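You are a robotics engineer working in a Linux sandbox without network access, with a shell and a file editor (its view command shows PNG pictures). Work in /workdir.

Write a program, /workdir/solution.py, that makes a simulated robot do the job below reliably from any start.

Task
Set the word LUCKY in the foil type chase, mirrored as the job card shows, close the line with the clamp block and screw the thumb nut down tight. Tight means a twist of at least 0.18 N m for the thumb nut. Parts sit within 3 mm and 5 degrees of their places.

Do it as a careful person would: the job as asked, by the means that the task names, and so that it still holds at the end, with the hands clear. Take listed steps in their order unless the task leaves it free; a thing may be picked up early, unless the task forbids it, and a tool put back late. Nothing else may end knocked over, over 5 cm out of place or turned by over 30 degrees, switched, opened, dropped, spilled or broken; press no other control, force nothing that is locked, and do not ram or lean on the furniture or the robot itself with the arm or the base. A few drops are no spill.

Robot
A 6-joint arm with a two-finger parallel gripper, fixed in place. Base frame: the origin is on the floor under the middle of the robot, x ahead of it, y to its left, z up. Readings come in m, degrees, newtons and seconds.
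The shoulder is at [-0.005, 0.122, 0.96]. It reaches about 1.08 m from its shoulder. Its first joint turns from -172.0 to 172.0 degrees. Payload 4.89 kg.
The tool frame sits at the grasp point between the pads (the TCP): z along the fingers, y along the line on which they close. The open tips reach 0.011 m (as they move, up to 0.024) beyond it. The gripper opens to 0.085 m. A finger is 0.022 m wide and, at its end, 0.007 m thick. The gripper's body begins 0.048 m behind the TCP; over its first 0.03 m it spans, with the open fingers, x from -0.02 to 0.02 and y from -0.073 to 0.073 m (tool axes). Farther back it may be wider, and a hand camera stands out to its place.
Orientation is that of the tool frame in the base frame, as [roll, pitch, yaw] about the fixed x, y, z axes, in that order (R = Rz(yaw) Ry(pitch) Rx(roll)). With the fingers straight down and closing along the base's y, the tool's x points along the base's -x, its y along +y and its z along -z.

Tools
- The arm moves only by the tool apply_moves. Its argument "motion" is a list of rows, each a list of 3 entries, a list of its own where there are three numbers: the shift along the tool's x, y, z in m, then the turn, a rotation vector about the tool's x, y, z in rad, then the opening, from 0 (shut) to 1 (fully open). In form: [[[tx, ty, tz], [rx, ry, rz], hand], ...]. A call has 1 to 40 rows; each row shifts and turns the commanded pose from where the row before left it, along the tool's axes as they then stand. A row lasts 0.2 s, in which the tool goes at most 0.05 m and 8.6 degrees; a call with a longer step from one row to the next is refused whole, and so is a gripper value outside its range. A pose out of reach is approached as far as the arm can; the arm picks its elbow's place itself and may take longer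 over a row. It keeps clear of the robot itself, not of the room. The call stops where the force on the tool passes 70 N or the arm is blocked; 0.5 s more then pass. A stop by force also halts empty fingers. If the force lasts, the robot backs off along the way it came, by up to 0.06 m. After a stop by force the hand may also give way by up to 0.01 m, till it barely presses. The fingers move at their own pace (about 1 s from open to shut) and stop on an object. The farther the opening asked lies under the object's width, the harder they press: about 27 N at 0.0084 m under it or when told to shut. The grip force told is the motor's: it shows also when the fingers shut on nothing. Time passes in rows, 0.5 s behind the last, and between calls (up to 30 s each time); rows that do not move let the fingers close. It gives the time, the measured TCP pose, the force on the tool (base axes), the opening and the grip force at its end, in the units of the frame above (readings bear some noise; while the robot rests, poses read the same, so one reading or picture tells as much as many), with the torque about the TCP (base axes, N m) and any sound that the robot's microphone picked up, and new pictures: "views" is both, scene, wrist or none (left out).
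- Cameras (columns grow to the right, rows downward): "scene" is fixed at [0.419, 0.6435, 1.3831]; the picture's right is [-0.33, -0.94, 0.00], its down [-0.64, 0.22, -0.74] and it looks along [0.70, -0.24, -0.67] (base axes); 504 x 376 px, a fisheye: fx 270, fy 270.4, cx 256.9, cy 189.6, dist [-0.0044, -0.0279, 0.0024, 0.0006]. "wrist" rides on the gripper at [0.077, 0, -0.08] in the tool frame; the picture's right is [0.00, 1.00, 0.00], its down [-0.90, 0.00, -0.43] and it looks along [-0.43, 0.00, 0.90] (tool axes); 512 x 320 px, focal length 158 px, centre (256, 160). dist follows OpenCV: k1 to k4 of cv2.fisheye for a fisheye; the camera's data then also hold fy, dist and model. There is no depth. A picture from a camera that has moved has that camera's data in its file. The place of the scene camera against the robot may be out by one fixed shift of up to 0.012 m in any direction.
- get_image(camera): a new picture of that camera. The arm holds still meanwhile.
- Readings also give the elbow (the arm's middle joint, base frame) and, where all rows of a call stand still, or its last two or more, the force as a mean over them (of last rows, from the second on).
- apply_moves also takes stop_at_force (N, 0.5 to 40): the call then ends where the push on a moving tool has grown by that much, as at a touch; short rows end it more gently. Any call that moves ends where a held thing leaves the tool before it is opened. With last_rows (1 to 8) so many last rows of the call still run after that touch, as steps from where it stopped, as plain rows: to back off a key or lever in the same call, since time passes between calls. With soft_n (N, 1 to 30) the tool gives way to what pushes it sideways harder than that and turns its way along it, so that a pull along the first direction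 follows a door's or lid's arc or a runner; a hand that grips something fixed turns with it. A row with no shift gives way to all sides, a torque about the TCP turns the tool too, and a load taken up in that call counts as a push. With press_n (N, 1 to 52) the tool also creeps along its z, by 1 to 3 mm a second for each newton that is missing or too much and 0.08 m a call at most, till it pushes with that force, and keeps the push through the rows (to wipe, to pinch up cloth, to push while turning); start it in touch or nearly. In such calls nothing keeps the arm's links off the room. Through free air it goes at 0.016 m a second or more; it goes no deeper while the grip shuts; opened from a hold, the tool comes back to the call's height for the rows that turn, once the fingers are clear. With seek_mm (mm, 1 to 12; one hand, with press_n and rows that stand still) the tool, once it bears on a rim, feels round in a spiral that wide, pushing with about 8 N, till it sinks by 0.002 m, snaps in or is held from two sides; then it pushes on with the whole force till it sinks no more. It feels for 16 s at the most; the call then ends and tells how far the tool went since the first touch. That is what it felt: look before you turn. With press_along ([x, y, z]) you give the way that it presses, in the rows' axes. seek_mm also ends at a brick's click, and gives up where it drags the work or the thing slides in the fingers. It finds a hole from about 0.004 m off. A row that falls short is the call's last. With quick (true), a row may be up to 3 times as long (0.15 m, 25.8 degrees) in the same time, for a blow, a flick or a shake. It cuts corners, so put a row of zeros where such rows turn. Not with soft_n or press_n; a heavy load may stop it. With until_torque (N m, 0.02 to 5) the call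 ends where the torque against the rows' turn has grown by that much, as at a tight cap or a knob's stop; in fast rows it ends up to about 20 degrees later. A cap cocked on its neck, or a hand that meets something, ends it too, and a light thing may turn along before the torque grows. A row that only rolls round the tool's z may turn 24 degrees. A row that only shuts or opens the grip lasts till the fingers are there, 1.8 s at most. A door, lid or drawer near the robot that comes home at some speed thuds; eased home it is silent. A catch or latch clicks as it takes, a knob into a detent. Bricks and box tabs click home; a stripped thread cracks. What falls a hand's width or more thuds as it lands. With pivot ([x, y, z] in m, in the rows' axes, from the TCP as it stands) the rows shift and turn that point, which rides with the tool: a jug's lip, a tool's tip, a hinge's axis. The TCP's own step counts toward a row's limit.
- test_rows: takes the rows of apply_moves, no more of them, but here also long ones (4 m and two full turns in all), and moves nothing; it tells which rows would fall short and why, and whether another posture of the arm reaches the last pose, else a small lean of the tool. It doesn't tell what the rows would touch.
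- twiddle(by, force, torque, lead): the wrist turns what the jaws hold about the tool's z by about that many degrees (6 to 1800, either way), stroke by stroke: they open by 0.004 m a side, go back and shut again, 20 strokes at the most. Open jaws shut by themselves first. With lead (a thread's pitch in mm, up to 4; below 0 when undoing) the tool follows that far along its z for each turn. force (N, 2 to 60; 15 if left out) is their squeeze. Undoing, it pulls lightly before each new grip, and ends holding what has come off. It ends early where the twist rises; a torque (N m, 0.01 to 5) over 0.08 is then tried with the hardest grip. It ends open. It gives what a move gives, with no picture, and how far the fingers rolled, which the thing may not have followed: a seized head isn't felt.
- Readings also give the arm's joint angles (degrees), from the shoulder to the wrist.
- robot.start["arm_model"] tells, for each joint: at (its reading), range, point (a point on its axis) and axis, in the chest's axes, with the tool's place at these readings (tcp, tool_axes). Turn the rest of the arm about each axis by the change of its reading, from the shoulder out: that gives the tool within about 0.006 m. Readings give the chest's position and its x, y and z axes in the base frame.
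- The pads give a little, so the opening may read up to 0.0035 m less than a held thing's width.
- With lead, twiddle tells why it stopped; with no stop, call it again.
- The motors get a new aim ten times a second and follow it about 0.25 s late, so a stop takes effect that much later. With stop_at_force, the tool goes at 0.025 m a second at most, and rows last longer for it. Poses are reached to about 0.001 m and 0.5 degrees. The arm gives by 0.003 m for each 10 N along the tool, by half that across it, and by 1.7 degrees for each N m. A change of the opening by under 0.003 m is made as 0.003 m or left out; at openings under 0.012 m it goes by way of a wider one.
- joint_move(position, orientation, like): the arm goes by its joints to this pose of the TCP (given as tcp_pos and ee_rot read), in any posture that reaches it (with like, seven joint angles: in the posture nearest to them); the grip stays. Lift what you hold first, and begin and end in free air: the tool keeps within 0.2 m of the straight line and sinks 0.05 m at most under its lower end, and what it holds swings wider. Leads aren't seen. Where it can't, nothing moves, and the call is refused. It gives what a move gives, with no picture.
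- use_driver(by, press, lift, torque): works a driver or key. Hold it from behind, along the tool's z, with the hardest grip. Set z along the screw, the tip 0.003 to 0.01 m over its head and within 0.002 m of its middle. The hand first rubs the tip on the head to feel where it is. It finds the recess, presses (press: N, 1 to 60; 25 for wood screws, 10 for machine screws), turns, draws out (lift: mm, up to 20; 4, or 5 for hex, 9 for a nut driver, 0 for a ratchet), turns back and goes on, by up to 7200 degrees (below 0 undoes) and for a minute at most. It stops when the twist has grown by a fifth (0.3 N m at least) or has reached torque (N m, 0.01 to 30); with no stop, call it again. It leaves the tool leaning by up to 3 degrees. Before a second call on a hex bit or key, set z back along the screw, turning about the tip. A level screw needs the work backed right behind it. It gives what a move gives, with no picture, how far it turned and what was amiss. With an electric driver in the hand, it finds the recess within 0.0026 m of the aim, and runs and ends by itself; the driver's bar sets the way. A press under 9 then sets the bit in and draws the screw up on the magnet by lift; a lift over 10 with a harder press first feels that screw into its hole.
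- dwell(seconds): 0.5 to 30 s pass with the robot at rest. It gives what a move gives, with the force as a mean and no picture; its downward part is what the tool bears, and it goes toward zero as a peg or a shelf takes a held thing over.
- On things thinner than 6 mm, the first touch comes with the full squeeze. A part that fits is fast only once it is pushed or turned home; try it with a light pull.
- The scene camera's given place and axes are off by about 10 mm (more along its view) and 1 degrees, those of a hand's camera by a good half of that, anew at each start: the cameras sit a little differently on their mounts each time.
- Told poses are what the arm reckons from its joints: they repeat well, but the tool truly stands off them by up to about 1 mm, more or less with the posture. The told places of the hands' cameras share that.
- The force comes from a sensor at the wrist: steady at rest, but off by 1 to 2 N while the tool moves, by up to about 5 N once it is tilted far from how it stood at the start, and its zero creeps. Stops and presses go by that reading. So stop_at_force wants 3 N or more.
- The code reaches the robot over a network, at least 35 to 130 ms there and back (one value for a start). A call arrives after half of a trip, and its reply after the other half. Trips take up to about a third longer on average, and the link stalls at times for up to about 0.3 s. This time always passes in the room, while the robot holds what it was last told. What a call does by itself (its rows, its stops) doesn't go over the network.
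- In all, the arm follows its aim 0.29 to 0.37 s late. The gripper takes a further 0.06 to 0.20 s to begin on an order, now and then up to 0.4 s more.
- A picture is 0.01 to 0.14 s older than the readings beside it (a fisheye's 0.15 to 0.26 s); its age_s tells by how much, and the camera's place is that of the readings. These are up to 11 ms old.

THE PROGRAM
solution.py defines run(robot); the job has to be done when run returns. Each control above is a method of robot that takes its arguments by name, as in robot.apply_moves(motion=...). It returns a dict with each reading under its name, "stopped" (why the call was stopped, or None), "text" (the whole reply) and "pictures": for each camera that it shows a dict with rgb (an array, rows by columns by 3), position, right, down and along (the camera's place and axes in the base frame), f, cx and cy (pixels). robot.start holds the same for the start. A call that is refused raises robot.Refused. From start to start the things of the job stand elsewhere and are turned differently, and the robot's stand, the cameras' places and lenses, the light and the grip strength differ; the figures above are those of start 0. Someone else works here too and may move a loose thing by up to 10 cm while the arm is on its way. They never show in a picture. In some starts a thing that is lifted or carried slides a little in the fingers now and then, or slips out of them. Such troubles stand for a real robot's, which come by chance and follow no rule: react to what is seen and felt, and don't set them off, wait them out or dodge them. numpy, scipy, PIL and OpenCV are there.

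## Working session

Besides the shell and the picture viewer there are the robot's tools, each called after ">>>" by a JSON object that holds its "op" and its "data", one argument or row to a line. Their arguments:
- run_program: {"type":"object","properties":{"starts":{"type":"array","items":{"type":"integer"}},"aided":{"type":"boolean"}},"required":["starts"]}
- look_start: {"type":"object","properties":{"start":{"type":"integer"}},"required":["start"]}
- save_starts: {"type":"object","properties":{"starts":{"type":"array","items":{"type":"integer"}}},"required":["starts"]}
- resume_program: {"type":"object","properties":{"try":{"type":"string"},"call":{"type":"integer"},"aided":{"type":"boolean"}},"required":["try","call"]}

Start 0 reads:
time: 0.0
tcp_pos: [0.3308, 0.2954, 1.1043]
ee_rot: [-179.9, -0.1, -180.0]
force: [0.0, 0.0, 0.0]
wrist_torque: [0.0, 0.0, 0.0]
opening: 0.0851
grasp_force: 0.1
joint angles: [27.9, -15.5, 0.0, 108.9, 93.3, 90.0, 27.9]
elbow: [-0.0437, -0.047, 1.3701]
chest position: [-0.0, 0.0002, 0.96]
chest axes: [[1.0, 0.0, 0.0], [0.0, 1.0, 0.0], [0.0, 0.0, 1.0]]
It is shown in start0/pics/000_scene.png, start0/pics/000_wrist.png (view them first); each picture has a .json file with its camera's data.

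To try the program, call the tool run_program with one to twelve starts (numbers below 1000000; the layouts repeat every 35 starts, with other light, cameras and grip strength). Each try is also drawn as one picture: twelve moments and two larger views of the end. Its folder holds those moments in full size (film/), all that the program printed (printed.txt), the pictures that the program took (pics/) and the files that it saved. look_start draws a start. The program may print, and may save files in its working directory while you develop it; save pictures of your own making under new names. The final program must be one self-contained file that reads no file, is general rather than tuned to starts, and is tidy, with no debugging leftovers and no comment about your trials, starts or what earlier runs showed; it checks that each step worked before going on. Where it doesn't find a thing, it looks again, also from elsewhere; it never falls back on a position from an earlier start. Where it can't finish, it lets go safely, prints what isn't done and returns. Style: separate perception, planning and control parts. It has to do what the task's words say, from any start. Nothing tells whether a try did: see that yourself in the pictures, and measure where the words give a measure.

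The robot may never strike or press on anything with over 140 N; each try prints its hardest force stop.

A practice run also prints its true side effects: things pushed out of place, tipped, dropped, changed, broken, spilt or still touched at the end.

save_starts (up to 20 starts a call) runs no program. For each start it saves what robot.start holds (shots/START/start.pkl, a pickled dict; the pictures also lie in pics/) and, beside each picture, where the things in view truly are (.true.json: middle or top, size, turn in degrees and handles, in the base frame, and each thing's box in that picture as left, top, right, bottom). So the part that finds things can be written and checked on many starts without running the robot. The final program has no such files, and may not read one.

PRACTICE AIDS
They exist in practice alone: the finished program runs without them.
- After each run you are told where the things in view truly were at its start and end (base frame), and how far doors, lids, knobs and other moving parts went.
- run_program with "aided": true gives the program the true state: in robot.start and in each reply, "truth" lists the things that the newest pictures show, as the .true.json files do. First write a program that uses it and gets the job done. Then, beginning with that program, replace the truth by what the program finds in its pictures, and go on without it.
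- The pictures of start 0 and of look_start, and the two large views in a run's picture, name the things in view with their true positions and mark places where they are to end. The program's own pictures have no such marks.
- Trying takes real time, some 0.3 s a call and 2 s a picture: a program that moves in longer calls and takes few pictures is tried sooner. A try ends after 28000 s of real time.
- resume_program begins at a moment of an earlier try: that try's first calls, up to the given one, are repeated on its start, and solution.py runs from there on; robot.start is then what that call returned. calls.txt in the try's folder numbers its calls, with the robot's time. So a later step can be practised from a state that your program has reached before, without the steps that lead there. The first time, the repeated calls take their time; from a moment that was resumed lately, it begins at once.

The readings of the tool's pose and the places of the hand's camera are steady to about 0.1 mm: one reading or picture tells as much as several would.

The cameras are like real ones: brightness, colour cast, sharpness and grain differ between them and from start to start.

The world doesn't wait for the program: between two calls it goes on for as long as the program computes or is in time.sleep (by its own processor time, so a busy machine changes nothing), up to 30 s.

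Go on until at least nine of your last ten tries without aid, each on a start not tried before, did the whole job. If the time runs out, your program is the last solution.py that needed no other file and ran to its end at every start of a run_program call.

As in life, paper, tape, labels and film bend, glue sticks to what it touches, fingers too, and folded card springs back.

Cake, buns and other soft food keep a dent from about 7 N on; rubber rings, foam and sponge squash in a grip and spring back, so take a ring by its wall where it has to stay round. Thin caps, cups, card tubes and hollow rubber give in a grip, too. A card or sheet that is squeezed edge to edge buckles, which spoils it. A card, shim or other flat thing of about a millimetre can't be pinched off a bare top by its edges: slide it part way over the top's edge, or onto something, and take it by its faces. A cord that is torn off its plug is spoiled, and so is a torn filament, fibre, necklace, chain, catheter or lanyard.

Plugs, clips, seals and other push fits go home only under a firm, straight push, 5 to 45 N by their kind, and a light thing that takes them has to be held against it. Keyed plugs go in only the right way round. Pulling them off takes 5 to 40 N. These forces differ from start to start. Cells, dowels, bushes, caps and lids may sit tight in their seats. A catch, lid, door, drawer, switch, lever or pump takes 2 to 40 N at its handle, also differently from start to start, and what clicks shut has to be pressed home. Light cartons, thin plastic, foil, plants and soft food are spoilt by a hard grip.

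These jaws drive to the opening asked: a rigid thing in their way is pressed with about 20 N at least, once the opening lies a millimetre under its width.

```bash
cd /workdir; ls -laR . | head -50; cat start0/pics/*.json; nproc; python3 -c "import cv2, numpy, scipy; print(cv2.__version__, numpy.__version__, scipy.__version__)"
```

```text
.:
total 16
drwxr-xr-x  4 agent agent 4096 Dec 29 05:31 .
drwxr-xr-x 22 root  root  4096 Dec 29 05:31 ..
drwxr-xr-x  2 agent agent 4096 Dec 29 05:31 pics
drwxr-xr-x  3 agent agent 4096 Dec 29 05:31 start0

./pics:
total 8
drwxr-xr-x 2 agent agent 4096 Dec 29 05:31 .
drwxr-xr-x 4 agent agent 4096 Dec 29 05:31 ..

./start0:
total 12
drwxr-xr-x 3 agent agent 4096 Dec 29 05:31 .
drwxr-xr-x 4 agent agent 4096 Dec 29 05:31 ..
drwxr-xr-x 2 agent agent 4096 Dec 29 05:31 pics

./start0/pics:
total 592
drwxr-xr-x 2 agent agent   4096 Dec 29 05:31 .
drwxr-xr-x 3 agent agent   4096 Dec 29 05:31 ..
-rw-r--r-- 1 agent agent    274 Jan  1  1970 000_scene.json
-rw-r--r-- 1 agent agent 326056 Jan  1  1970 000_scene.png
-rw-r--r-- 1 agent agent    196 Jan  1  1970 000_wrist.json
-rw-r--r-- 1 agent agent 259574 Jan  1  1970 000_wrist.png
{"position": [0.419, 0.6435, 1.3831], "right": [-0.3273, -0.9449, 0.0], "down": [-0.6363, 0.2204, -0.7393], "along": [0.6986, -0.242, -0.6734], "f": 270.0, "cx": 256.9, "cy": 189.6, "fy": 270.4, "dist": [-0.0044, -0.0279, 0.0024, 0.0006], "model": "fisheye", "age_s": 0.192}{"position": [0.2546, 0.2941, 1.1843], "right": [0.0002, 1.0, -0.0009], "down": [0.9036, 0.0002, 0.4285], "along": [0.4285, -0.0009, -0.9036], "f": 157.9, "cx": 256.0, "cy": 160.0, "age_s": 0.015}2
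4.12.0 2.3.5 1.16.1
```

View /workdir/start0/pics/000_scene.png

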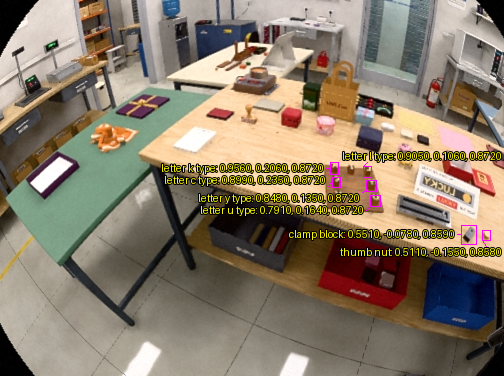

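View /workdir/start0/pics/000_wrist.png

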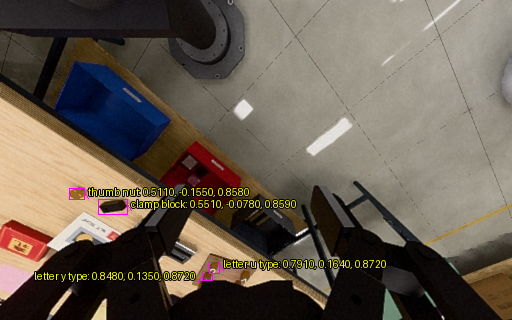

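>>> {"op": "save_starts", "data": {
  "starts": [0,1,2,3,4,5,6,7,8,9,10,11,12,13,14,15,16,17,18,19]
}}

```text
shots/0: start.pkl, pics/000_scene.true.json, pics/000_wrist.true.json
shots/1: start.pkl, pics/000_scene.true.json, pics/000_wrist.true.json
shots/2: start.pkl, pics/000_scene.true.json, pics/000_wrist.true.json
shots/3: start.pkl, pics/000_scene.true.json, pics/000_wrist.true.json
shots/4: start.pkl, pics/000_scene.true.json, pics/000_wrist.true.json
shots/5: start.pkl, pics/000_scene.true.json, pics/000_wrist.true.json
shots/6: start.pkl, pics/000_scene.true.json, pics/000_wrist.true.json
shots/7: start.pkl, pics/000_scene.true.json, pics/000_wrist.true.json
shots/8: start.pkl, pics/000_scene.true.json, pics/000_wrist.true.json
shots/9: start.pkl, pics/000_scene.true.json, pics/000_wrist.true.json
shots/10: start.pkl, pics/000_scene.true.json, pics/000_wrist.true.json
shots/11: start.pkl, pics/000_scene.true.json, pics/000_wrist.true.json
shots/12: start.pkl, pics/000_scene.true.json, pics/000_wrist.true.json
shots/13: start.pkl, pics/000_scene.true.json, pics/000_wrist.true.json
shots/14: start.pkl, pics/000_scene.true.json, pics/000_wrist.true.json
shots/15: start.pkl, pics/000_scene.true.json, pics/000_wrist.true.json
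shots/16: start.pkl, pics/000_scene.true.json, pics/000_wrist.true.json
shots/17: start.pkl, pics/000_scene.true.json, pics/000_wrist.true.json
shots/18: start.pkl, pics/000_scene.true.json, pics/000_wrist.true.json
shots/19: start.pkl, pics/000_scene.true.json, pics/000_wrist.true.json
```

>>> {"op": "look_start", "data": {
  "start": 1
}}

```text
time: 0.0
tcp_pos: [0.5949, -0.1771, 1.1015]
ee_rot: [-180.0, 0.0, 179.9]
force: [0.0, 0.0, 0.0]
wrist_torque: [0.0, 0.0, 0.0]
opening: 0.0853
grasp_force: 0.0
joint angles: [-32.1, 7.7, 0.0, 87.7, 95.4, 90.0, -32.0]
elbow: [0.1121, -0.024, 1.3811]
chest position: [0.0, -0.0001, 0.9601]
chest axes: [[1.0, -0.0002, 0.0], [0.0002, 1.0, 0.0], [0.0, 0.0, 1.0]]
pictures: runs/002_start1/pics/000_scene.png, runs/002_start1/pics/000_wrist.png
```

```bash
cd /workdir; ls -R shots/0 runs; cat shots/0/pics/000_scene.true.json; echo; cat shots/0/pics/000_wrist.true.json; python3 -c "
import pickle
d=pickle.load(open('shots/0/start.pkl','rb'))
for k,v in d.items():
    if k!='pictures': print(k, v)
for k,v in d['pictures'].items():
    print(k,{a:(b if a!='rgb' else b.shape) for a,b in v.items()})
"
```

```text
runs:
002_start1

runs/002_start1:
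pics

runs/002_start1/pics:
000_scene.json
000_scene.png
000_wrist.json
000_wrist.png

shots/0:
pics
start.pkl

shots/0/pics:
000_scene.json
000_scene.png
000_scene.true.json
000_wrist.json
000_wrist.png
000_wrist.true.json
{"time_s": 0.0, "things": [{"name": "letter y type", "centre": [0.848, 0.135, 0.872], "size": [0.022, 0.025, 0.023], "yaw": -117.0, "tilt": 0, "foot_top_z": [0.86, 0.883], "box": [366, 180, 376, 191]}, {"name": "letter k type", "centre": [0.956, 0.206, 0.872], "size": [0.021, 0.025, 0.023], "yaw": -117.0, "tilt": 0, "foot_top_z": [0.86, 0.883], "box": [330, 162, 338, 174]}, {"name": "letter c type", "centre": [0.899, 0.235, 0.872], "size": [0.019, 0.025, 0.023], "yaw": -117.0, "tilt": 0, "foot_top_z": [0.86, 0.883], "box": [332, 177, 340, 187]}, {"name": "letter u type", "centre": [0.791, 0.164, 0.872], "size": [0.02, 0.025, 0.023], "yaw": -117.0, "tilt": 0, "foot_top_z": [0.86, 0.883], "box": [370, 195, 380, 206]}, {"name": "letter l type", "centre": [0.905, 0.106, 0.872], "size": [0.017, 0.025, 0.023], "yaw": -117.0, "tilt": 0, "foot_top_z": [0.86, 0.883], "box": [363, 166, 371, 177]}, {"name": "clamp block", "centre": [0.551, -0.078, 0.859], "size": [0.056, 0.025, 0.019], "yaw": -79.0, "tilt": 0, "foot_top_z": [0.85, 0.869], "box": [461, 225, 476, 244]}, {"name": "thumb nut", "centre": [0.511, -0.155, 0.858], "size": [0.028, 0.028, 0.016], "yaw": -180.0, "tilt": 0, "foot_top_z": [0.85, 0.866], "box": [482, 230, 490, 240]}]}
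{"time_s": 0.0, "things": [{"name": "letter y type", "centre": [0.848, 0.135, 0.872], "size": [0.022, 0.025, 0.023], "yaw": -117.0, "tilt": 0, "foot_top_z": [0.86, 0.883], "box": [202, 271, 212, 280]}, {"name": "letter k type", "centre": [0.956, 0.206, 0.872], "size": [0.021, 0.025, 0.023], "yaw": -117.0, "tilt": 0, "foot_top_z": [0.86, 0.883]}, {"name": "letter c type", "centre": [0.899, 0.235, 0.872], "size": [0.019, 0.025, 0.023], "yaw": -117.0, "tilt": 0, "foot_top_z": [0.86, 0.883]}, {"name": "letter u type", "centre": [0.791, 0.164, 0.872], "size": [0.02, 0.025, 0.023], "yaw": -117.0, "tilt": 0, "foot_top_z": [0.86, 0.883], "box": [209, 261, 219, 273]}, {"name": "letter l type", "centre": [0.905, 0.106, 0.872], "size": [0.017, 0.025, 0.023], "yaw": -117.0, "tilt": 0, "foot_top_z": [0.86, 0.883]}, {"name": "clamp block", "centre": [0.551, -0.078, 0.859], "size": [0.056, 0.025, 0.019], "yaw": -79.0, "tilt": 0, "foot_top_z": [0.85, 0.869], "box": [98, 199, 127, 214]}, {"name": "thumb nut", "centre": [0.511, -0.155, 0.858], "size": [0.028, 0.028, 0.016], "yaw": -180.0, "tilt": 0, "foot_top_z": [0.85, 0.866], "box": [69, 188, 84, 199]}]}stopped None
text time: 0.0
tcp_pos: [0.3308, 0.2954, 1.1043]
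ee_rot: [-179.9, -0.1, -180.0]
force: [0.0, 0.0, 0.0]
wrist_torque: [0.0, 0.0, 0.0]
opening: 0.0851
grasp_force: 0.1
joint angles: [27.9, -15.5, 0.0, 108.9, 93.3, 90.0, 27.9]
elbow: [-0.0437, -0.047, 1.3701]
chest position: [-0.0, 0.0002, 0.96]
chest axes: [[1.0, 0.0, 0.0], [0.0, 1.0, 0.0], [0.0, 0.0, 1.0]]
time 0.0
tcp_pos [0.3308, 0.2954, 1.1043]
ee_rot [-179.9, -0.1, -180.0]
force [0.0, 0.0, 0.0]
wrist_torque [0.0, 0.0, 0.0]
opening 0.0851
grasp_force 0.1
joint angles [27.9, -15.5, 0.0, 108.9, 93.3, 90.0, 27.9]
elbow [-0.0437, -0.047, 1.3701]
chest position [-0.0, 0.0002, 0.96]
chest axes [[1.0, 0.0, 0.0], [0.0, 1.0, 0.0], [0.0, 0.0, 1.0]]
arm_model {'at': [27.92, -15.49, 0.0, 108.85, 93.28, 90.02, 27.94], 'range': [[-170.0, 170.0], [-95.0, 112.0], [0.0, 0.0], [2.0, 164.0], [-66.0, 273.0], [-170.0, 170.0], [-175.0, 175.0]], 'point': [[0.06, 0.0, 0.0], [-0.0046, 0.1219, 0.0], [-0.0046, 0.1219, 0.0], [-0.0436, -0.047, 0.4096], [0.3022, 0.1363, 0.3866], [0.2427, 0.2485, 0.3866], [0.331, 0.2952, 0.2865]], 'axis': [[0.0, 0.0, 1.0], [-0.4682, 0.8836, 0.0], [0.0, 0.0, 0.0], [-0.4682, 0.8836, 0.0], [0.4682, -0.8836, 0.0], [-0.8836, -0.4682, 0.0014], [-0.0011, -0.0009, -1.0]], 'slides': [False, False, False, False, False, False, False], 'tcp': [0.3308, 0.2951, 0.1444], 'tool_axes': [[-1.0, 0.0004, 0.0011], [0.0004, 1.0, -0.0009], [-0.0011, -0.0009, -1.0]]}
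scene {'position': array([0.419 , 0.6435, 1.3831]), 'right': array([-0.3273, -0.9449,  0.    ]), 'down': array([-0.6363,  0.2204, -0.7393]), 'along': array([ 0.6986, -0.242 , -0.6734]), 'f': 270.0, 'cx': 256.9, 'cy': 189.6, 'fy': 270.4, 'dist': array([-0.0044, -0.0279,  0.0024,  0.0006]), 'model': 'fisheye', 'age_s': 0.192, 'rgb': (376, 504, 3)}
wrist {'position': array([0.2546, 0.2941, 1.1843]), 'right': array([ 2.e-04,  1.e+00, -9.e-04]), 'down': array([9.036e-01, 2.000e-04, 4.285e-01]), 'along': array([ 4.285e-01, -9.000e-04, -9.036e-01]), 'f': 157.9, 'cx': 256.0, 'cy': 160.0, 'age_s': 0.015, 'rgb': (320, 512, 3)}
```

View /workdir/runs/002_start1/pics/000_scene.png

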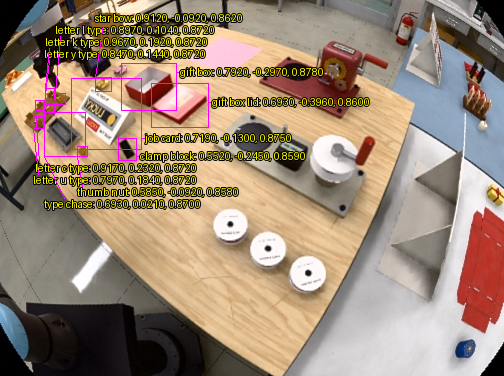

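View /workdir/runs/002_start1/pics/000_wrist.png

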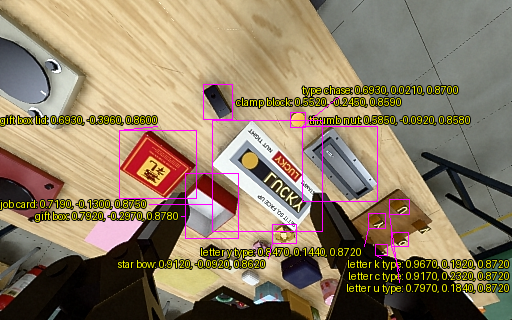

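```bash
cd /workdir; mkdir -p tmp; python3 -c "
import pickle, json, numpy as np, cv2
for s in range(20):
    d=pickle.load(open(f'shots/{s}/start.pkl','rb'))
    t={}
    for c in ['scene','wrist']:
        for x in json.load(open(f'shots/{s}/pics/000_{c}.true.json'))['things']: t[x['name']]=x
    print('==',s,d['tcp_pos'],d['ee_rot'],d['joint angles'],'scene',d['pictures']['scene']['position'],d['pictures']['scene']['rgb'].shape,d['pictures']['scene'].get('model'),d['pictures']['scene']['f'],d['pictures']['wrist']['f'],d['pictures']['wrist']['rgb'].shape, d['arm_model']['point'][1])
    for k,x in t.items(): print('   ',k,x['centre'],x['size'],x['yaw'],x['foot_top_z'], {a:b for a,b in x.items() if a not in ('name','centre','size','yaw','foot_top_z','box','tilt')})
"
```

```text
== 0 [0.3308, 0.2954, 1.1043] [-179.9, -0.1, -180.0] [27.9, -15.5, 0.0, 108.9, 93.3, 90.0, 27.9] scene [0.419  0.6435 1.3831] (376, 504, 3) fisheye 270.0 157.9 (320, 512, 3) [-0.0046, 0.1219, 0.0]
    letter y type [0.848, 0.135, 0.872] [0.022, 0.025, 0.023] -117.0 [0.86, 0.883] {}
    letter k type [0.956, 0.206, 0.872] [0.021, 0.025, 0.023] -117.0 [0.86, 0.883] {}
    letter c type [0.899, 0.235, 0.872] [0.019, 0.025, 0.023] -117.0 [0.86, 0.883] {}
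    letter u type [0.791, 0.164, 0.872] [0.02, 0.025, 0.023] -117.0 [0.86, 0.883] {}
    letter l type [0.905, 0.106, 0.872] [0.017, 0.025, 0.023] -117.0 [0.86, 0.883] {}
    clamp block [0.551, -0.078, 0.859] [0.056, 0.025, 0.019] -79.0 [0.85, 0.869] {}
    thumb nut [0.511, -0.155, 0.858] [0.028, 0.028, 0.016] -180.0 [0.85, 0.866] {}
== 1 [0.5949, -0.1771, 1.1015] [-180.0, 0.0, 179.9] [-32.1, 7.7, 0.0, 87.7, 95.4, 90.0, -32.0] scene [ 0.0636 -0.5027  1.378 ] (376, 504, 3) fisheye 270.0 157.9 (320, 512, 3) [0.1332, 0.117, 0.0]
    letter y type [0.847, 0.144, 0.872] [0.022, 0.025, 0.023] -129.0 [0.86, 0.883] {}
    letter k type [0.967, 0.192, 0.872] [0.021, 0.025, 0.023] -129.0 [0.86, 0.883] {}
    letter c type [0.917, 0.232, 0.872] [0.019, 0.025, 0.023] -129.0 [0.86, 0.883] {}
    letter u type [0.797, 0.184, 0.872] [0.02, 0.025, 0.023] -129.0 [0.86, 0.883] {}
    letter l type [0.897, 0.104, 0.872] [0.017, 0.025, 0.023] -129.0 [0.86, 0.883] {}
    clamp block [0.552, -0.245, 0.859] [0.056, 0.025, 0.019] -152.0 [0.85, 0.869] {}
    thumb nut [0.585, -0.092, 0.858] [0.028, 0.028, 0.016] -138.0 [0.85, 0.866] {}
    job card [0.719, -0.13, 0.875] [0.26, 0.11, 0.051] -136.0 [0.85, 0.901] {}
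    gift box [0.792, -0.297, 0.878] [0.11, 0.11, 0.057] -135.0 [0.85, 0.907] {}
    type chase [0.693, 0.021, 0.87] [0.19, 0.075, 0.041] -135.0 [0.85, 0.891] {}
    gift box lid [0.693, -0.396, 0.86] [0.118, 0.118, 0.02] -135.0 [0.85, 0.87] {}
    star bow [0.912, -0.092, 0.862] [0.052, 0.052, 0.024] 45.0 [0.85, 0.874] {}
== 2 [0.2838, 0.4837, 1.183] [179.9, 0.1, -180.0] [50.6, 3.5, 0.0, 80.6, 84.2, 90.0, 50.6] scene [ 0.399  -0.6485  1.5343] (376, 504, 3) fisheye 270.0 157.9 (320, 512, 3) [-0.0467, 0.0875, 0.0]
    letter y type [0.738, 0.215, 0.872] [0.022, 0.025, 0.023] -136.0 [0.86, 0.883] {}
    letter k type [0.863, 0.246, 0.872] [0.021, 0.025, 0.023] -136.0 [0.86, 0.883] {}
    letter c type [0.819, 0.292, 0.872] [0.019, 0.025, 0.023] -136.0 [0.86, 0.883] {}
    letter u type [0.694, 0.261, 0.872] [0.02, 0.025, 0.023] -136.0 [0.86, 0.883] {}
    letter l type [0.782, 0.168, 0.872] [0.017, 0.025, 0.023] -136.0 [0.86, 0.883] {}
    clamp block [0.414, -0.15, 0.859] [0.056, 0.025, 0.019] -88.0 [0.85, 0.869] {}
    thumb nut [0.562, 0.144, 0.858] [0.028, 0.028, 0.016] 173.0 [0.85, 0.866] {}
== 3 [0.4671, -0.3263, 1.161] [180.0, 0.0, -180.0] [-53.6, 1.7, 0.0, 85.6, 87.4, 90.0, -53.6] scene [ 0.0675 -0.5102  1.3833] (376, 504, 3) fisheye 270.0 157.9 (320, 512, 3) [0.171, 0.0819, 0.0]
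    letter y type [0.669, -0.123, 0.872] [0.022, 0.025, 0.023] -135.0 [0.86, 0.883] {}
    letter k type [0.793, -0.088, 0.872] [0.021, 0.025, 0.023] -135.0 [0.86, 0.883] {}
    letter c type [0.748, -0.043, 0.872] [0.019, 0.025, 0.023] -135.0 [0.86, 0.883] {}
    letter u type [0.624, -0.078, 0.872] [0.02, 0.025, 0.023] -135.0 [0.86, 0.883] {}
    letter l type [0.715, -0.168, 0.872] [0.017, 0.025, 0.023] -135.0 [0.86, 0.883] {}
    clamp block [0.504, -0.118, 0.859] [0.056, 0.025, 0.019] -149.0 [0.85, 0.869] {}
    thumb nut [0.328, -0.423, 0.858] [0.028, 0.028, 0.016] 148.0 [0.85, 0.866] {}
    job card [0.574, -0.342, 0.875] [0.26, 0.11, 0.051] -131.0 [0.85, 0.901] {}
    type chase [0.516, -0.226, 0.87] [0.19, 0.075, 0.041] -135.0 [0.85, 0.891] {}
    gift box [0.615, -0.545, 0.878] [0.11, 0.11, 0.057] -135.0 [0.85, 0.907] {}
    star bow [0.735, -0.34, 0.862] [0.052, 0.052, 0.024] 45.0 [0.85, 0.874] {}
    gift box lid [0.516, -0.644, 0.86] [0.118, 0.118, 0.02] -135.0 [0.85, 0.87] {}
== 4 [0.5461, 0.2916, 1.1034] [-179.9, 0.1, 180.0] [17.3, 8.2, 0.0, 87.0, 95.2, 90.1, 17.3] scene [ 0.4058 -0.4736  1.4031] (376, 504, 3) fisheye 270.0 157.9 (320, 512, 3) [0.0189, 0.1317, 0.0]
    letter y type [0.793, 0.116, 0.872] [0.022, 0.025, 0.023] -124.0 [0.86, 0.883] {}
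    letter k type [0.909, 0.173, 0.872] [0.021, 0.025, 0.023] -124.0 [0.86, 0.883] {}
    letter c type [0.856, 0.209, 0.872] [0.019, 0.025, 0.023] -124.0 [0.86, 0.883] {}
    letter u type [0.74, 0.151, 0.872] [0.02, 0.025, 0.023] -124.0 [0.86, 0.883] {}
    letter l type [0.846, 0.08, 0.872] [0.017, 0.025, 0.023] -124.0 [0.86, 0.883] {}
    clamp block [0.491, -0.116, 0.859] [0.056, 0.025, 0.019] 24.0 [0.85, 0.869] {}
    letter v type [0.802, 0.244, 0.872] [0.023, 0.025, 0.023] -124.0 [0.86, 0.883] {}
    type chase [0.622, 0.021, 0.87] [0.19, 0.075, 0.041] -135.0 [0.85, 0.891] {}
    type board [0.824, 0.162, 0.855] [0.17, 0.19, 0.01] -124.0 [0.85, 0.86] {}
    letter t type [0.878, 0.126, 0.872] [0.018, 0.025, 0.023] -124.0 [0.86, 0.883] {}
== 5 [0.1058, -0.4617, 1.2005] [-180.0, 0.0, 179.9] [-101.1, -5.9, 0.0, 87.1, 81.3, 90.0, -101.0] scene [ 0.0749 -0.6478  1.5509] (376, 504, 3) fisheye 270.0 157.9 (320, 512, 3) [0.1954, -0.0266, 0.0]
    letter y type [0.569, -0.485, 0.872] [0.022, 0.025, 0.023] 172.0 [0.86, 0.883] {}
    letter k type [0.671, -0.564, 0.872] [0.021, 0.025, 0.023] 172.0 [0.86, 0.883] {}
    letter c type [0.68, -0.501, 0.872] [0.019, 0.025, 0.023] 172.0 [0.86, 0.883] {}
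    letter u type [0.578, -0.422, 0.872] [0.02, 0.025, 0.023] 172.0 [0.86, 0.883] {}
    letter l type [0.56, -0.549, 0.872] [0.017, 0.025, 0.023] 172.0 [0.86, 0.883] {}
    clamp block [0.068, -0.411, 0.859] [0.056, 0.025, 0.019] 128.0 [0.85, 0.869] {}
    thumb nut [0.202, -0.477, 0.858] [0.028, 0.028, 0.016] -140.0 [0.85, 0.866] {}
    job card [0.253, -0.605, 0.875] [0.26, 0.11, 0.051] -177.0 [0.85, 0.901] {}
    type chase [0.355, -0.475, 0.87] [0.19, 0.075, 0.041] 180.0 [0.85, 0.891] {}
== 6 [0.3216, 0.3229, 1.1787] [179.9, 0.1, -180.0] [32.1, -13.1, 0.0, 96.3, 83.3, 89.9, 32.1] scene [ 0.42   -0.4913  1.5453] (376, 504, 3) fisheye 270.0 157.9 (320, 512, 3) [-0.0134, 0.1168, 0.0]
    letter y type [0.806, 0.262, 0.872] [0.022, 0.025, 0.023] -146.0 [0.86, 0.883] {}
    letter k type [0.935, 0.271, 0.872] [0.021, 0.025, 0.023] -146.0 [0.86, 0.883] {}
    letter c type [0.899, 0.324, 0.872] [0.019, 0.025, 0.023] -146.0 [0.86, 0.883] {}
    letter u type [0.77, 0.315, 0.872] [0.02, 0.025, 0.023] -146.0 [0.86, 0.883] {}
    letter l type [0.842, 0.209, 0.872] [0.017, 0.025, 0.023] -146.0 [0.86, 0.883] {}
    clamp block [0.581, -0.099, 0.859] [0.056, 0.025, 0.019] 107.0 [0.85, 0.869] {}
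    thumb nut [0.485, 0.005, 0.858] [0.028, 0.028, 0.016] 167.0 [0.85, 0.866] {}
== 7 [0.546, -0.1271, 1.151] [-180.0, 0.0, 179.9] [-30.1, -1.1, 0.0, 89.9, 88.8, 90.0, -30.1] scene [0.2399 0.4841 1.4106] (376, 504, 3) fisheye 270.0 157.9 (320, 512, 3) [0.1292, 0.1194, 0.0]
    letter y type [0.782, 0.201, 0.872] [0.022, 0.025, 0.023] -146.0 [0.86, 0.883] {}
    letter k type [0.911, 0.21, 0.872] [0.021, 0.025, 0.023] -146.0 [0.86, 0.883] {}
    letter c type [0.875, 0.263, 0.872] [0.019, 0.025, 0.023] -146.0 [0.86, 0.883] {}
    letter u type [0.746, 0.255, 0.872] [0.02, 0.025, 0.023] -146.0 [0.86, 0.883] {}
    letter l type [0.817, 0.148, 0.872] [0.017, 0.025, 0.023] -146.0 [0.86, 0.883] {}
    clamp block [0.393, -0.092, 0.859] [0.056, 0.025, 0.019] 48.0 [0.85, 0.869] {}
    thumb nut [0.469, 0.05, 0.858] [0.028, 0.028, 0.016] 175.0 [0.85, 0.866] {}
    job card [0.679, -0.01, 0.875] [0.26, 0.11, 0.051] -134.0 [0.85, 0.901] {}
    gift box [0.721, -0.226, 0.878] [0.11, 0.11, 0.057] -135.0 [0.85, 0.907] {}
    gift box lid [0.622, -0.325, 0.86] [0.118, 0.118, 0.02] -135.0 [0.85, 0.87] {}
    type chase [0.622, 0.092, 0.87] [0.19, 0.075, 0.041] -135.0 [0.85, 0.891] {}
    star bow [0.841, -0.021, 0.862] [0.052, 0.052, 0.024] 45.0 [0.85, 0.874] {}
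== 8 [0.454, -0.4255, 1.1351] [-180.0, 0.0, -180.0] [-60.6, 9.8, 0.0, 80.5, 90.2, 90.0, -60.6] scene [0.3884 0.4841 1.3827] (376, 504, 3) fisheye 270.0 157.9 (320, 512, 3) [0.1802, 0.0678, 0.0]
    letter y type [0.657, -0.462, 0.872] [0.022, 0.025, 0.023] 178.0 [0.86, 0.883] {}
    letter k type [0.767, -0.53, 0.872] [0.021, 0.025, 0.023] 178.0 [0.86, 0.883] {}
    letter c type [0.769, -0.466, 0.872] [0.019, 0.025, 0.023] 178.0 [0.86, 0.883] {}
    letter u type [0.659, -0.398, 0.872] [0.02, 0.025, 0.023] 178.0 [0.86, 0.883] {}
    letter l type [0.655, -0.526, 0.872] [0.017, 0.025, 0.023] 178.0 [0.86, 0.883] {}
    clamp block [0.247, -0.626, 0.859] [0.056, 0.025, 0.019] -95.0 [0.85, 0.869] {}
    thumb nut [0.279, -0.452, 0.858] [0.028, 0.028, 0.016] 15.0 [0.85, 0.866] {}
    type chase [0.455, -0.475, 0.87] [0.19, 0.075, 0.041] 180.0 [0.85, 0.891] {}
    job card [0.47, -0.595, 0.875] [0.26, 0.11, 0.051] -177.0 [0.85, 0.901] {}
    letter t type [0.711, -0.528, 0.872] [0.018, 0.025, 0.023] 178.0 [0.86, 0.883] {}
    type board [0.713, -0.464, 0.855] [0.17, 0.19, 0.01] 178.0 [0.85, 0.86] {}
    star bow [0.53, -0.71, 0.862] [0.052, 0.052, 0.024] 0.0 [0.85, 0.874] {}
    letter v type [0.771, -0.402, 0.872] [0.023, 0.025, 0.023] 178.0 [0.86, 0.883] {}
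== 9 [0.5713, 0.1387, 1.1265] [180.0, 0.0, 179.9] [0.5, 2.8, 0.0, 89.6, 92.4, 90.0, 0.6] scene [0.22   0.4954 1.5346] (376, 504, 3) fisheye 270.0 157.9 (320, 512, 3) [0.0588, 0.138, 0.0]
    letter y type [0.873, 0.111, 0.872] [0.022, 0.025, 0.023] -128.0 [0.86, 0.883] {}
    letter k type [0.993, 0.159, 0.872] [0.021, 0.025, 0.023] -128.0 [0.86, 0.883] {}
    letter c type [0.942, 0.199, 0.872] [0.019, 0.025, 0.023] -128.0 [0.86, 0.883] {}
    letter u type [0.823, 0.151, 0.872] [0.02, 0.025, 0.023] -128.0 [0.86, 0.883] {}
    letter l type [0.923, 0.072, 0.872] [0.017, 0.025, 0.023] -128.0 [0.86, 0.883] {}
    clamp block [0.595, -0.109, 0.859] [0.056, 0.025, 0.019] -147.0 [0.85, 0.869] {}
    thumb nut [0.67, 0.032, 0.858] [0.028, 0.028, 0.016] -40.0 [0.85, 0.866] {}
    type chase [0.728, -0.014, 0.87] [0.19, 0.075, 0.041] -135.0 [0.85, 0.891] {}
    letter v type [0.892, 0.239, 0.872] [0.023, 0.025, 0.023] -128.0 [0.86, 0.883] {}
    type board [0.908, 0.155, 0.855] [0.17, 0.19, 0.01] -128.0 [0.85, 0.86] {}
    job card [0.811, -0.092, 0.875] [0.26, 0.11, 0.051] -135.0 [0.85, 0.901] {}
== 10 [0.449, 0.0879, 1.196] [180.0, 0.0, 180.0] [-6.9, -15.1, 0.0, 95.1, 80.0, 90.0, -6.9] scene [0.4077 0.477  1.5492] (376, 504, 3) fisheye 270.0 157.9 (320, 512, 3) [0.0766, 0.137, 0.0]
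    letter y type [0.796, 0.23, 0.872] [0.022, 0.025, 0.023] -136.0 [0.86, 0.883] {}
    letter k type [0.921, 0.262, 0.872] [0.021, 0.025, 0.023] -136.0 [0.86, 0.883] {}
    letter c type [0.876, 0.308, 0.872] [0.019, 0.025, 0.023] -136.0 [0.86, 0.883] {}
    letter u type [0.751, 0.275, 0.872] [0.02, 0.025, 0.023] -136.0 [0.86, 0.883] {}
    letter l type [0.841, 0.184, 0.872] [0.017, 0.025, 0.023] -136.0 [0.86, 0.883] {}
    clamp block [0.636, 0.235, 0.859] [0.056, 0.025, 0.019] 180.0 [0.85, 0.869] {}
    thumb nut [0.546, 0.04, 0.858] [0.028, 0.028, 0.016] -102.0 [0.85, 0.866] {}
    type chase [0.658, 0.127, 0.87] [0.19, 0.075, 0.041] -135.0 [0.85, 0.891] {}
    job card [0.723, 0.012, 0.875] [0.26, 0.11, 0.051] -132.0 [0.85, 0.901] {}
== 11 [0.5124, -0.2277, 1.1792] [180.0, 0.0, 179.9] [-42.0, -0.2, 0.0, 84.9, 84.7, 90.0, -41.9] scene [ 0.4256 -0.4914  1.4032] (376, 504, 3) fisheye 270.0 157.9 (320, 512, 3) [0.1524, 0.1025, 0.0]
    letter y type [0.858, 0.147, 0.872] [0.022, 0.025, 0.023] -135.0 [0.86, 0.883] {}
    letter k type [0.982, 0.182, 0.872] [0.021, 0.025, 0.023] -135.0 [0.86, 0.883] {}
    letter c type [0.937, 0.227, 0.872] [0.019, 0.025, 0.023] -135.0 [0.86, 0.883] {}
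    letter u type [0.813, 0.192, 0.872] [0.02, 0.025, 0.023] -135.0 [0.86, 0.883] {}
    letter l type [0.904, 0.102, 0.872] [0.017, 0.025, 0.023] -135.0 [0.86, 0.883] {}
    clamp block [0.572, -0.004, 0.859] [0.056, 0.025, 0.019] -113.0 [0.85, 0.869] {}
    thumb nut [0.619, -0.185, 0.858] [0.028, 0.028, 0.016] -89.0 [0.85, 0.866] {}
    gift box lid [0.728, -0.361, 0.86] [0.118, 0.118, 0.02] -135.0 [0.85, 0.87] {}
    ribbon reel [0.318, -0.46, 0.864] [0.068, 0.068, 0.028] 82.0 [0.85, 0.878] {}
    gift box [0.827, -0.262, 0.878] [0.11, 0.11, 0.057] -135.0 [0.85, 0.907] {}Traceback (most recent call last):
  File "<string>", line 9, in <module>
    for k,x in t.items(): print('   ',k,x['centre'],x['size'],x['yaw'],x['foot_top_z'], {a:b for a,b in x.items() if a not in ('name','centre','size','yaw','foot_top_z','box','tilt')})
                                                    ~^^^^^^^^
KeyError: 'size'
```

```bash
cd /workdir; python3 -c "
import pickle, json, numpy as np, cv2
for g in range(0,20,4):
    rows=[]
    for s in range(g,g+4):
        d=pickle.load(open(f'shots/{s}/start.pkl','rb'))
        a=d['pictures']['scene']['rgb']; b=d['pictures']['wrist']['rgb']
        H=400
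        r=np.zeros((H,1100,3),np.uint8); r[:a.shape[0],:a.shape[1]]=a; r[:b.shape[0],560:560+b.shape[1]]=b
        cv2.putText(r,str(s),(520,30),0,0.8,(255,255,255),2)
        rows.append(r)
    cv2.imwrite(f'tmp/sheet{g}.png',np.vstack(rows)[:,:,::-1])
"
```

```text
(no output)
```

```bash
cd /workdir; python3 -c "
import pickle, json, numpy as np, cv2
for s in range(11,20):
    d=pickle.load(open(f'shots/{s}/start.pkl','rb'))
    t={}
    for c in ['scene','wrist']:
        for x in json.load(open(f'shots/{s}/pics/000_{c}.true.json'))['things']: t[x['name']]=x
    print('==',s,d['tcp_pos'],d['joint angles'],'scene',d['pictures']['scene']['position'],d['pictures']['scene']['along'])
    for k,x in t.items():
        if 'letter' in k and k[7] not in 'lvt': continue
        print('   ',k,x.get('centre'),x.get('yaw'), {a:b for a,b in x.items() if a not in ('name','centre','size','yaw','foot_top_z','box','tilt')})
"
```

```text
== 11 [0.5124, -0.2277, 1.1792] [-42.0, -0.2, 0.0, 84.9, 84.7, 90.0, -41.9] scene [ 0.4256 -0.4914  1.4032] [0.9461 0.3168 0.0668]
    letter l type [0.904, 0.102, 0.872] -135.0 {}
    clamp block [0.572, -0.004, 0.859] -113.0 {}
    thumb nut [0.619, -0.185, 0.858] -89.0 {}
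    gift box lid [0.728, -0.361, 0.86] -135.0 {}
    ribbon reel [0.318, -0.46, 0.864] 82.0 {}
    gift box [0.827, -0.262, 0.878] -135.0 {}
    ribbon winder reel table [0.541, -0.548, 0.87] None {'moves': 'turns', 'axis': [0.0, 0.0, -1.0], 'pivot': [0.541, -0.548, 0.87], 'now': 0.0, 'shut_open': [0.0, 360.0]}
== 12 [0.5405, 0.0214, 1.1086] [-13.6, -3.9, 0.0, 98.8, 94.9, 90.0, -13.6] scene [0.0703 0.633  1.3955] [ 0.7471 -0.629  -0.215 ]
    letter l type [0.823, 0.102, 0.872] -145.0 {}
    clamp block [0.558, 0.069, 0.859] 29.0 {}
    thumb nut [0.525, -0.161, 0.858] 180.0 {}
    type chase [0.622, 0.021, 0.87] -135.0 {}
    job card [0.698, -0.075, 0.875] -132.0 {}
    star bow [0.841, -0.092, 0.862] 45.0 {}
    type board [0.832, 0.187, 0.855] -145.0 {}
    letter t type [0.869, 0.135, 0.872] -145.0 {}
    gift box [0.721, -0.297, 0.878] -135.0 {}
== 13 [0.5127, -0.0324, 1.1594] [-21.3, -7.8, 0.0, 94.9, 87.1, 90.0, -21.3] scene [ 0.0744 -0.5079  1.5528] [ 0.9033 -0.292  -0.3143]
    letter l type [0.857, 0.061, 0.872] -133.0 {}
    clamp block [0.489, -0.1, 0.859] 158.0 {}
    thumb nut [0.583, -0.124, 0.858] -31.0 {}
    type chase [0.658, -0.014, 0.87] -135.0 {}
    job card [0.743, -0.114, 0.875] -137.0 {}
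== 14 [0.5719, -0.169, 1.1764] [-32.7, 4.3, 0.0, 80.6, 84.9, 90.0, -32.6] scene [ 0.0704 -0.6471  1.5438] [ 0.7536  0.1076 -0.6485]
    letter l type [0.848, 0.151, 0.872] -132.0 {}
    clamp block [0.536, -0.1, 0.859] 68.0 {}
    thumb nut [0.513, 0.009, 0.858] 73.0 {}
    gift box [0.757, -0.262, 0.878] -135.0 {}
    gift box lid [0.658, -0.361, 0.86] -135.0 {}
    job card [0.747, -0.03, 0.875] -140.0 {}
    type chase [0.658, 0.056, 0.87] -135.0 {}
== 15 [0.3876, -0.2279, 1.1484] [-54.5, -15.8, 0.0, 102.7, 86.9, 90.0, -54.5] scene [ 0.0519 -0.4819  1.5413] [ 0.0708  0.6691 -0.7398]
    letter l type [0.625, -0.437, 0.872] 159.0 {}
    clamp block [0.261, -0.306, 0.859] 87.0 {}
    thumb nut [0.477, -0.299, 0.858] -105.0 {}
    type chase [0.455, -0.375, 0.87] 180.0 {}
    job card [0.413, -0.497, 0.875] 177.0 {}
== 16 [0.3745, 0.2246, 1.1404] [15.2, -17.7, 0.0, 105.2, 87.5, 90.0, 15.3] scene [ 0.0419 -0.6298  1.5453] [-0.3001  0.7467 -0.5937]
    letter l type [0.793, 0.188, 0.872] -174.0 {}
    clamp block [0.496, -0.005, 0.859] -166.0 {}
    thumb nut [0.556, -0.128, 0.858] -64.0 {}
    type chase [0.622, 0.092, 0.87] -135.0 {}
== 17 [0.5069, -0.2388, 1.1468] [-43.4, -0.4, 0.0, 89.8, 89.4, 90.0, -43.4] scene [ 0.0477 -0.6289  1.3845] [-0.0854  0.7779 -0.6225]
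    letter l type [0.801, 0.162, 0.872] -141.0 {}
    clamp block [0.374, -0.095, 0.859] 156.0 {}
    thumb nut [0.468, 0.057, 0.858] 101.0 {}
    gift box lid [0.622, -0.325, 0.86] -135.0 {}
    gift box [0.721, -0.226, 0.878] -135.0 {}
    ribbon winder reel table [0.435, -0.513, 0.87] None {'moves': 'turns', 'axis': [0.0, 0.0, -1.0], 'pivot': [0.435, -0.513, 0.87], 'now': 0.0, 'shut_open': [0.0, 360.0]}
    job card [0.689, -0.02, 0.875] -140.0 {}
    ribbon reel [0.212, -0.424, 0.864] 82.0 {}
== 18 [0.5505, -0.0066, 1.1122] [-16.6, -2.6, 0.0, 97.0, 94.5, 89.9, -16.6] scene [ 0.0421 -0.4823  1.5425] [-0.2897  0.6562 -0.6968]
    letter l type [0.806, 0.115, 0.872] -104.0 {}
    clamp block [0.376, -0.091, 0.859] -80.0 {}
    thumb nut [0.47, -0.159, 0.858] -12.0 {}
    type chase [0.552, 0.021, 0.87] -135.0 {}
    job card [0.626, -0.081, 0.875] -135.0 {}
    star bow [0.834, -0.156, 0.862] 45.0 {}
    type board [0.758, 0.185, 0.855] -104.0 {}
    letter v type [0.71, 0.255, 0.872] -104.0 {}
    gift box [0.65, -0.297, 0.878] -135.0 {}
    letter t type [0.82, 0.169, 0.872] -104.0 {}
    jewel case lid [0.919, -0.028, 0.889] None {'handles': [[0.886, 0.005, 0.889]], 'moves': 'turns', 'axis': [0.71, 0.71, 0.0], 'pivot': [0.953, -0.062, 0.878], 'now': -0.0, 'shut_open': [0.0, 98.0]}
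== 19 [0.3266, 0.3458, 1.1241] [34.5, -10.3, 0.0, 102.1, 91.7, 90.0, 34.5] scene [0.4216 0.6358 1.3933] [ 0.7972 -0.5243 -0.2992]
    letter l type [0.85, 0.197, 0.872] -143.0 {}
    clamp block [0.527, -0.045, 0.859] -176.0 {}
    thumb nut [0.477, -0.001, 0.858] 143.0 {}
```

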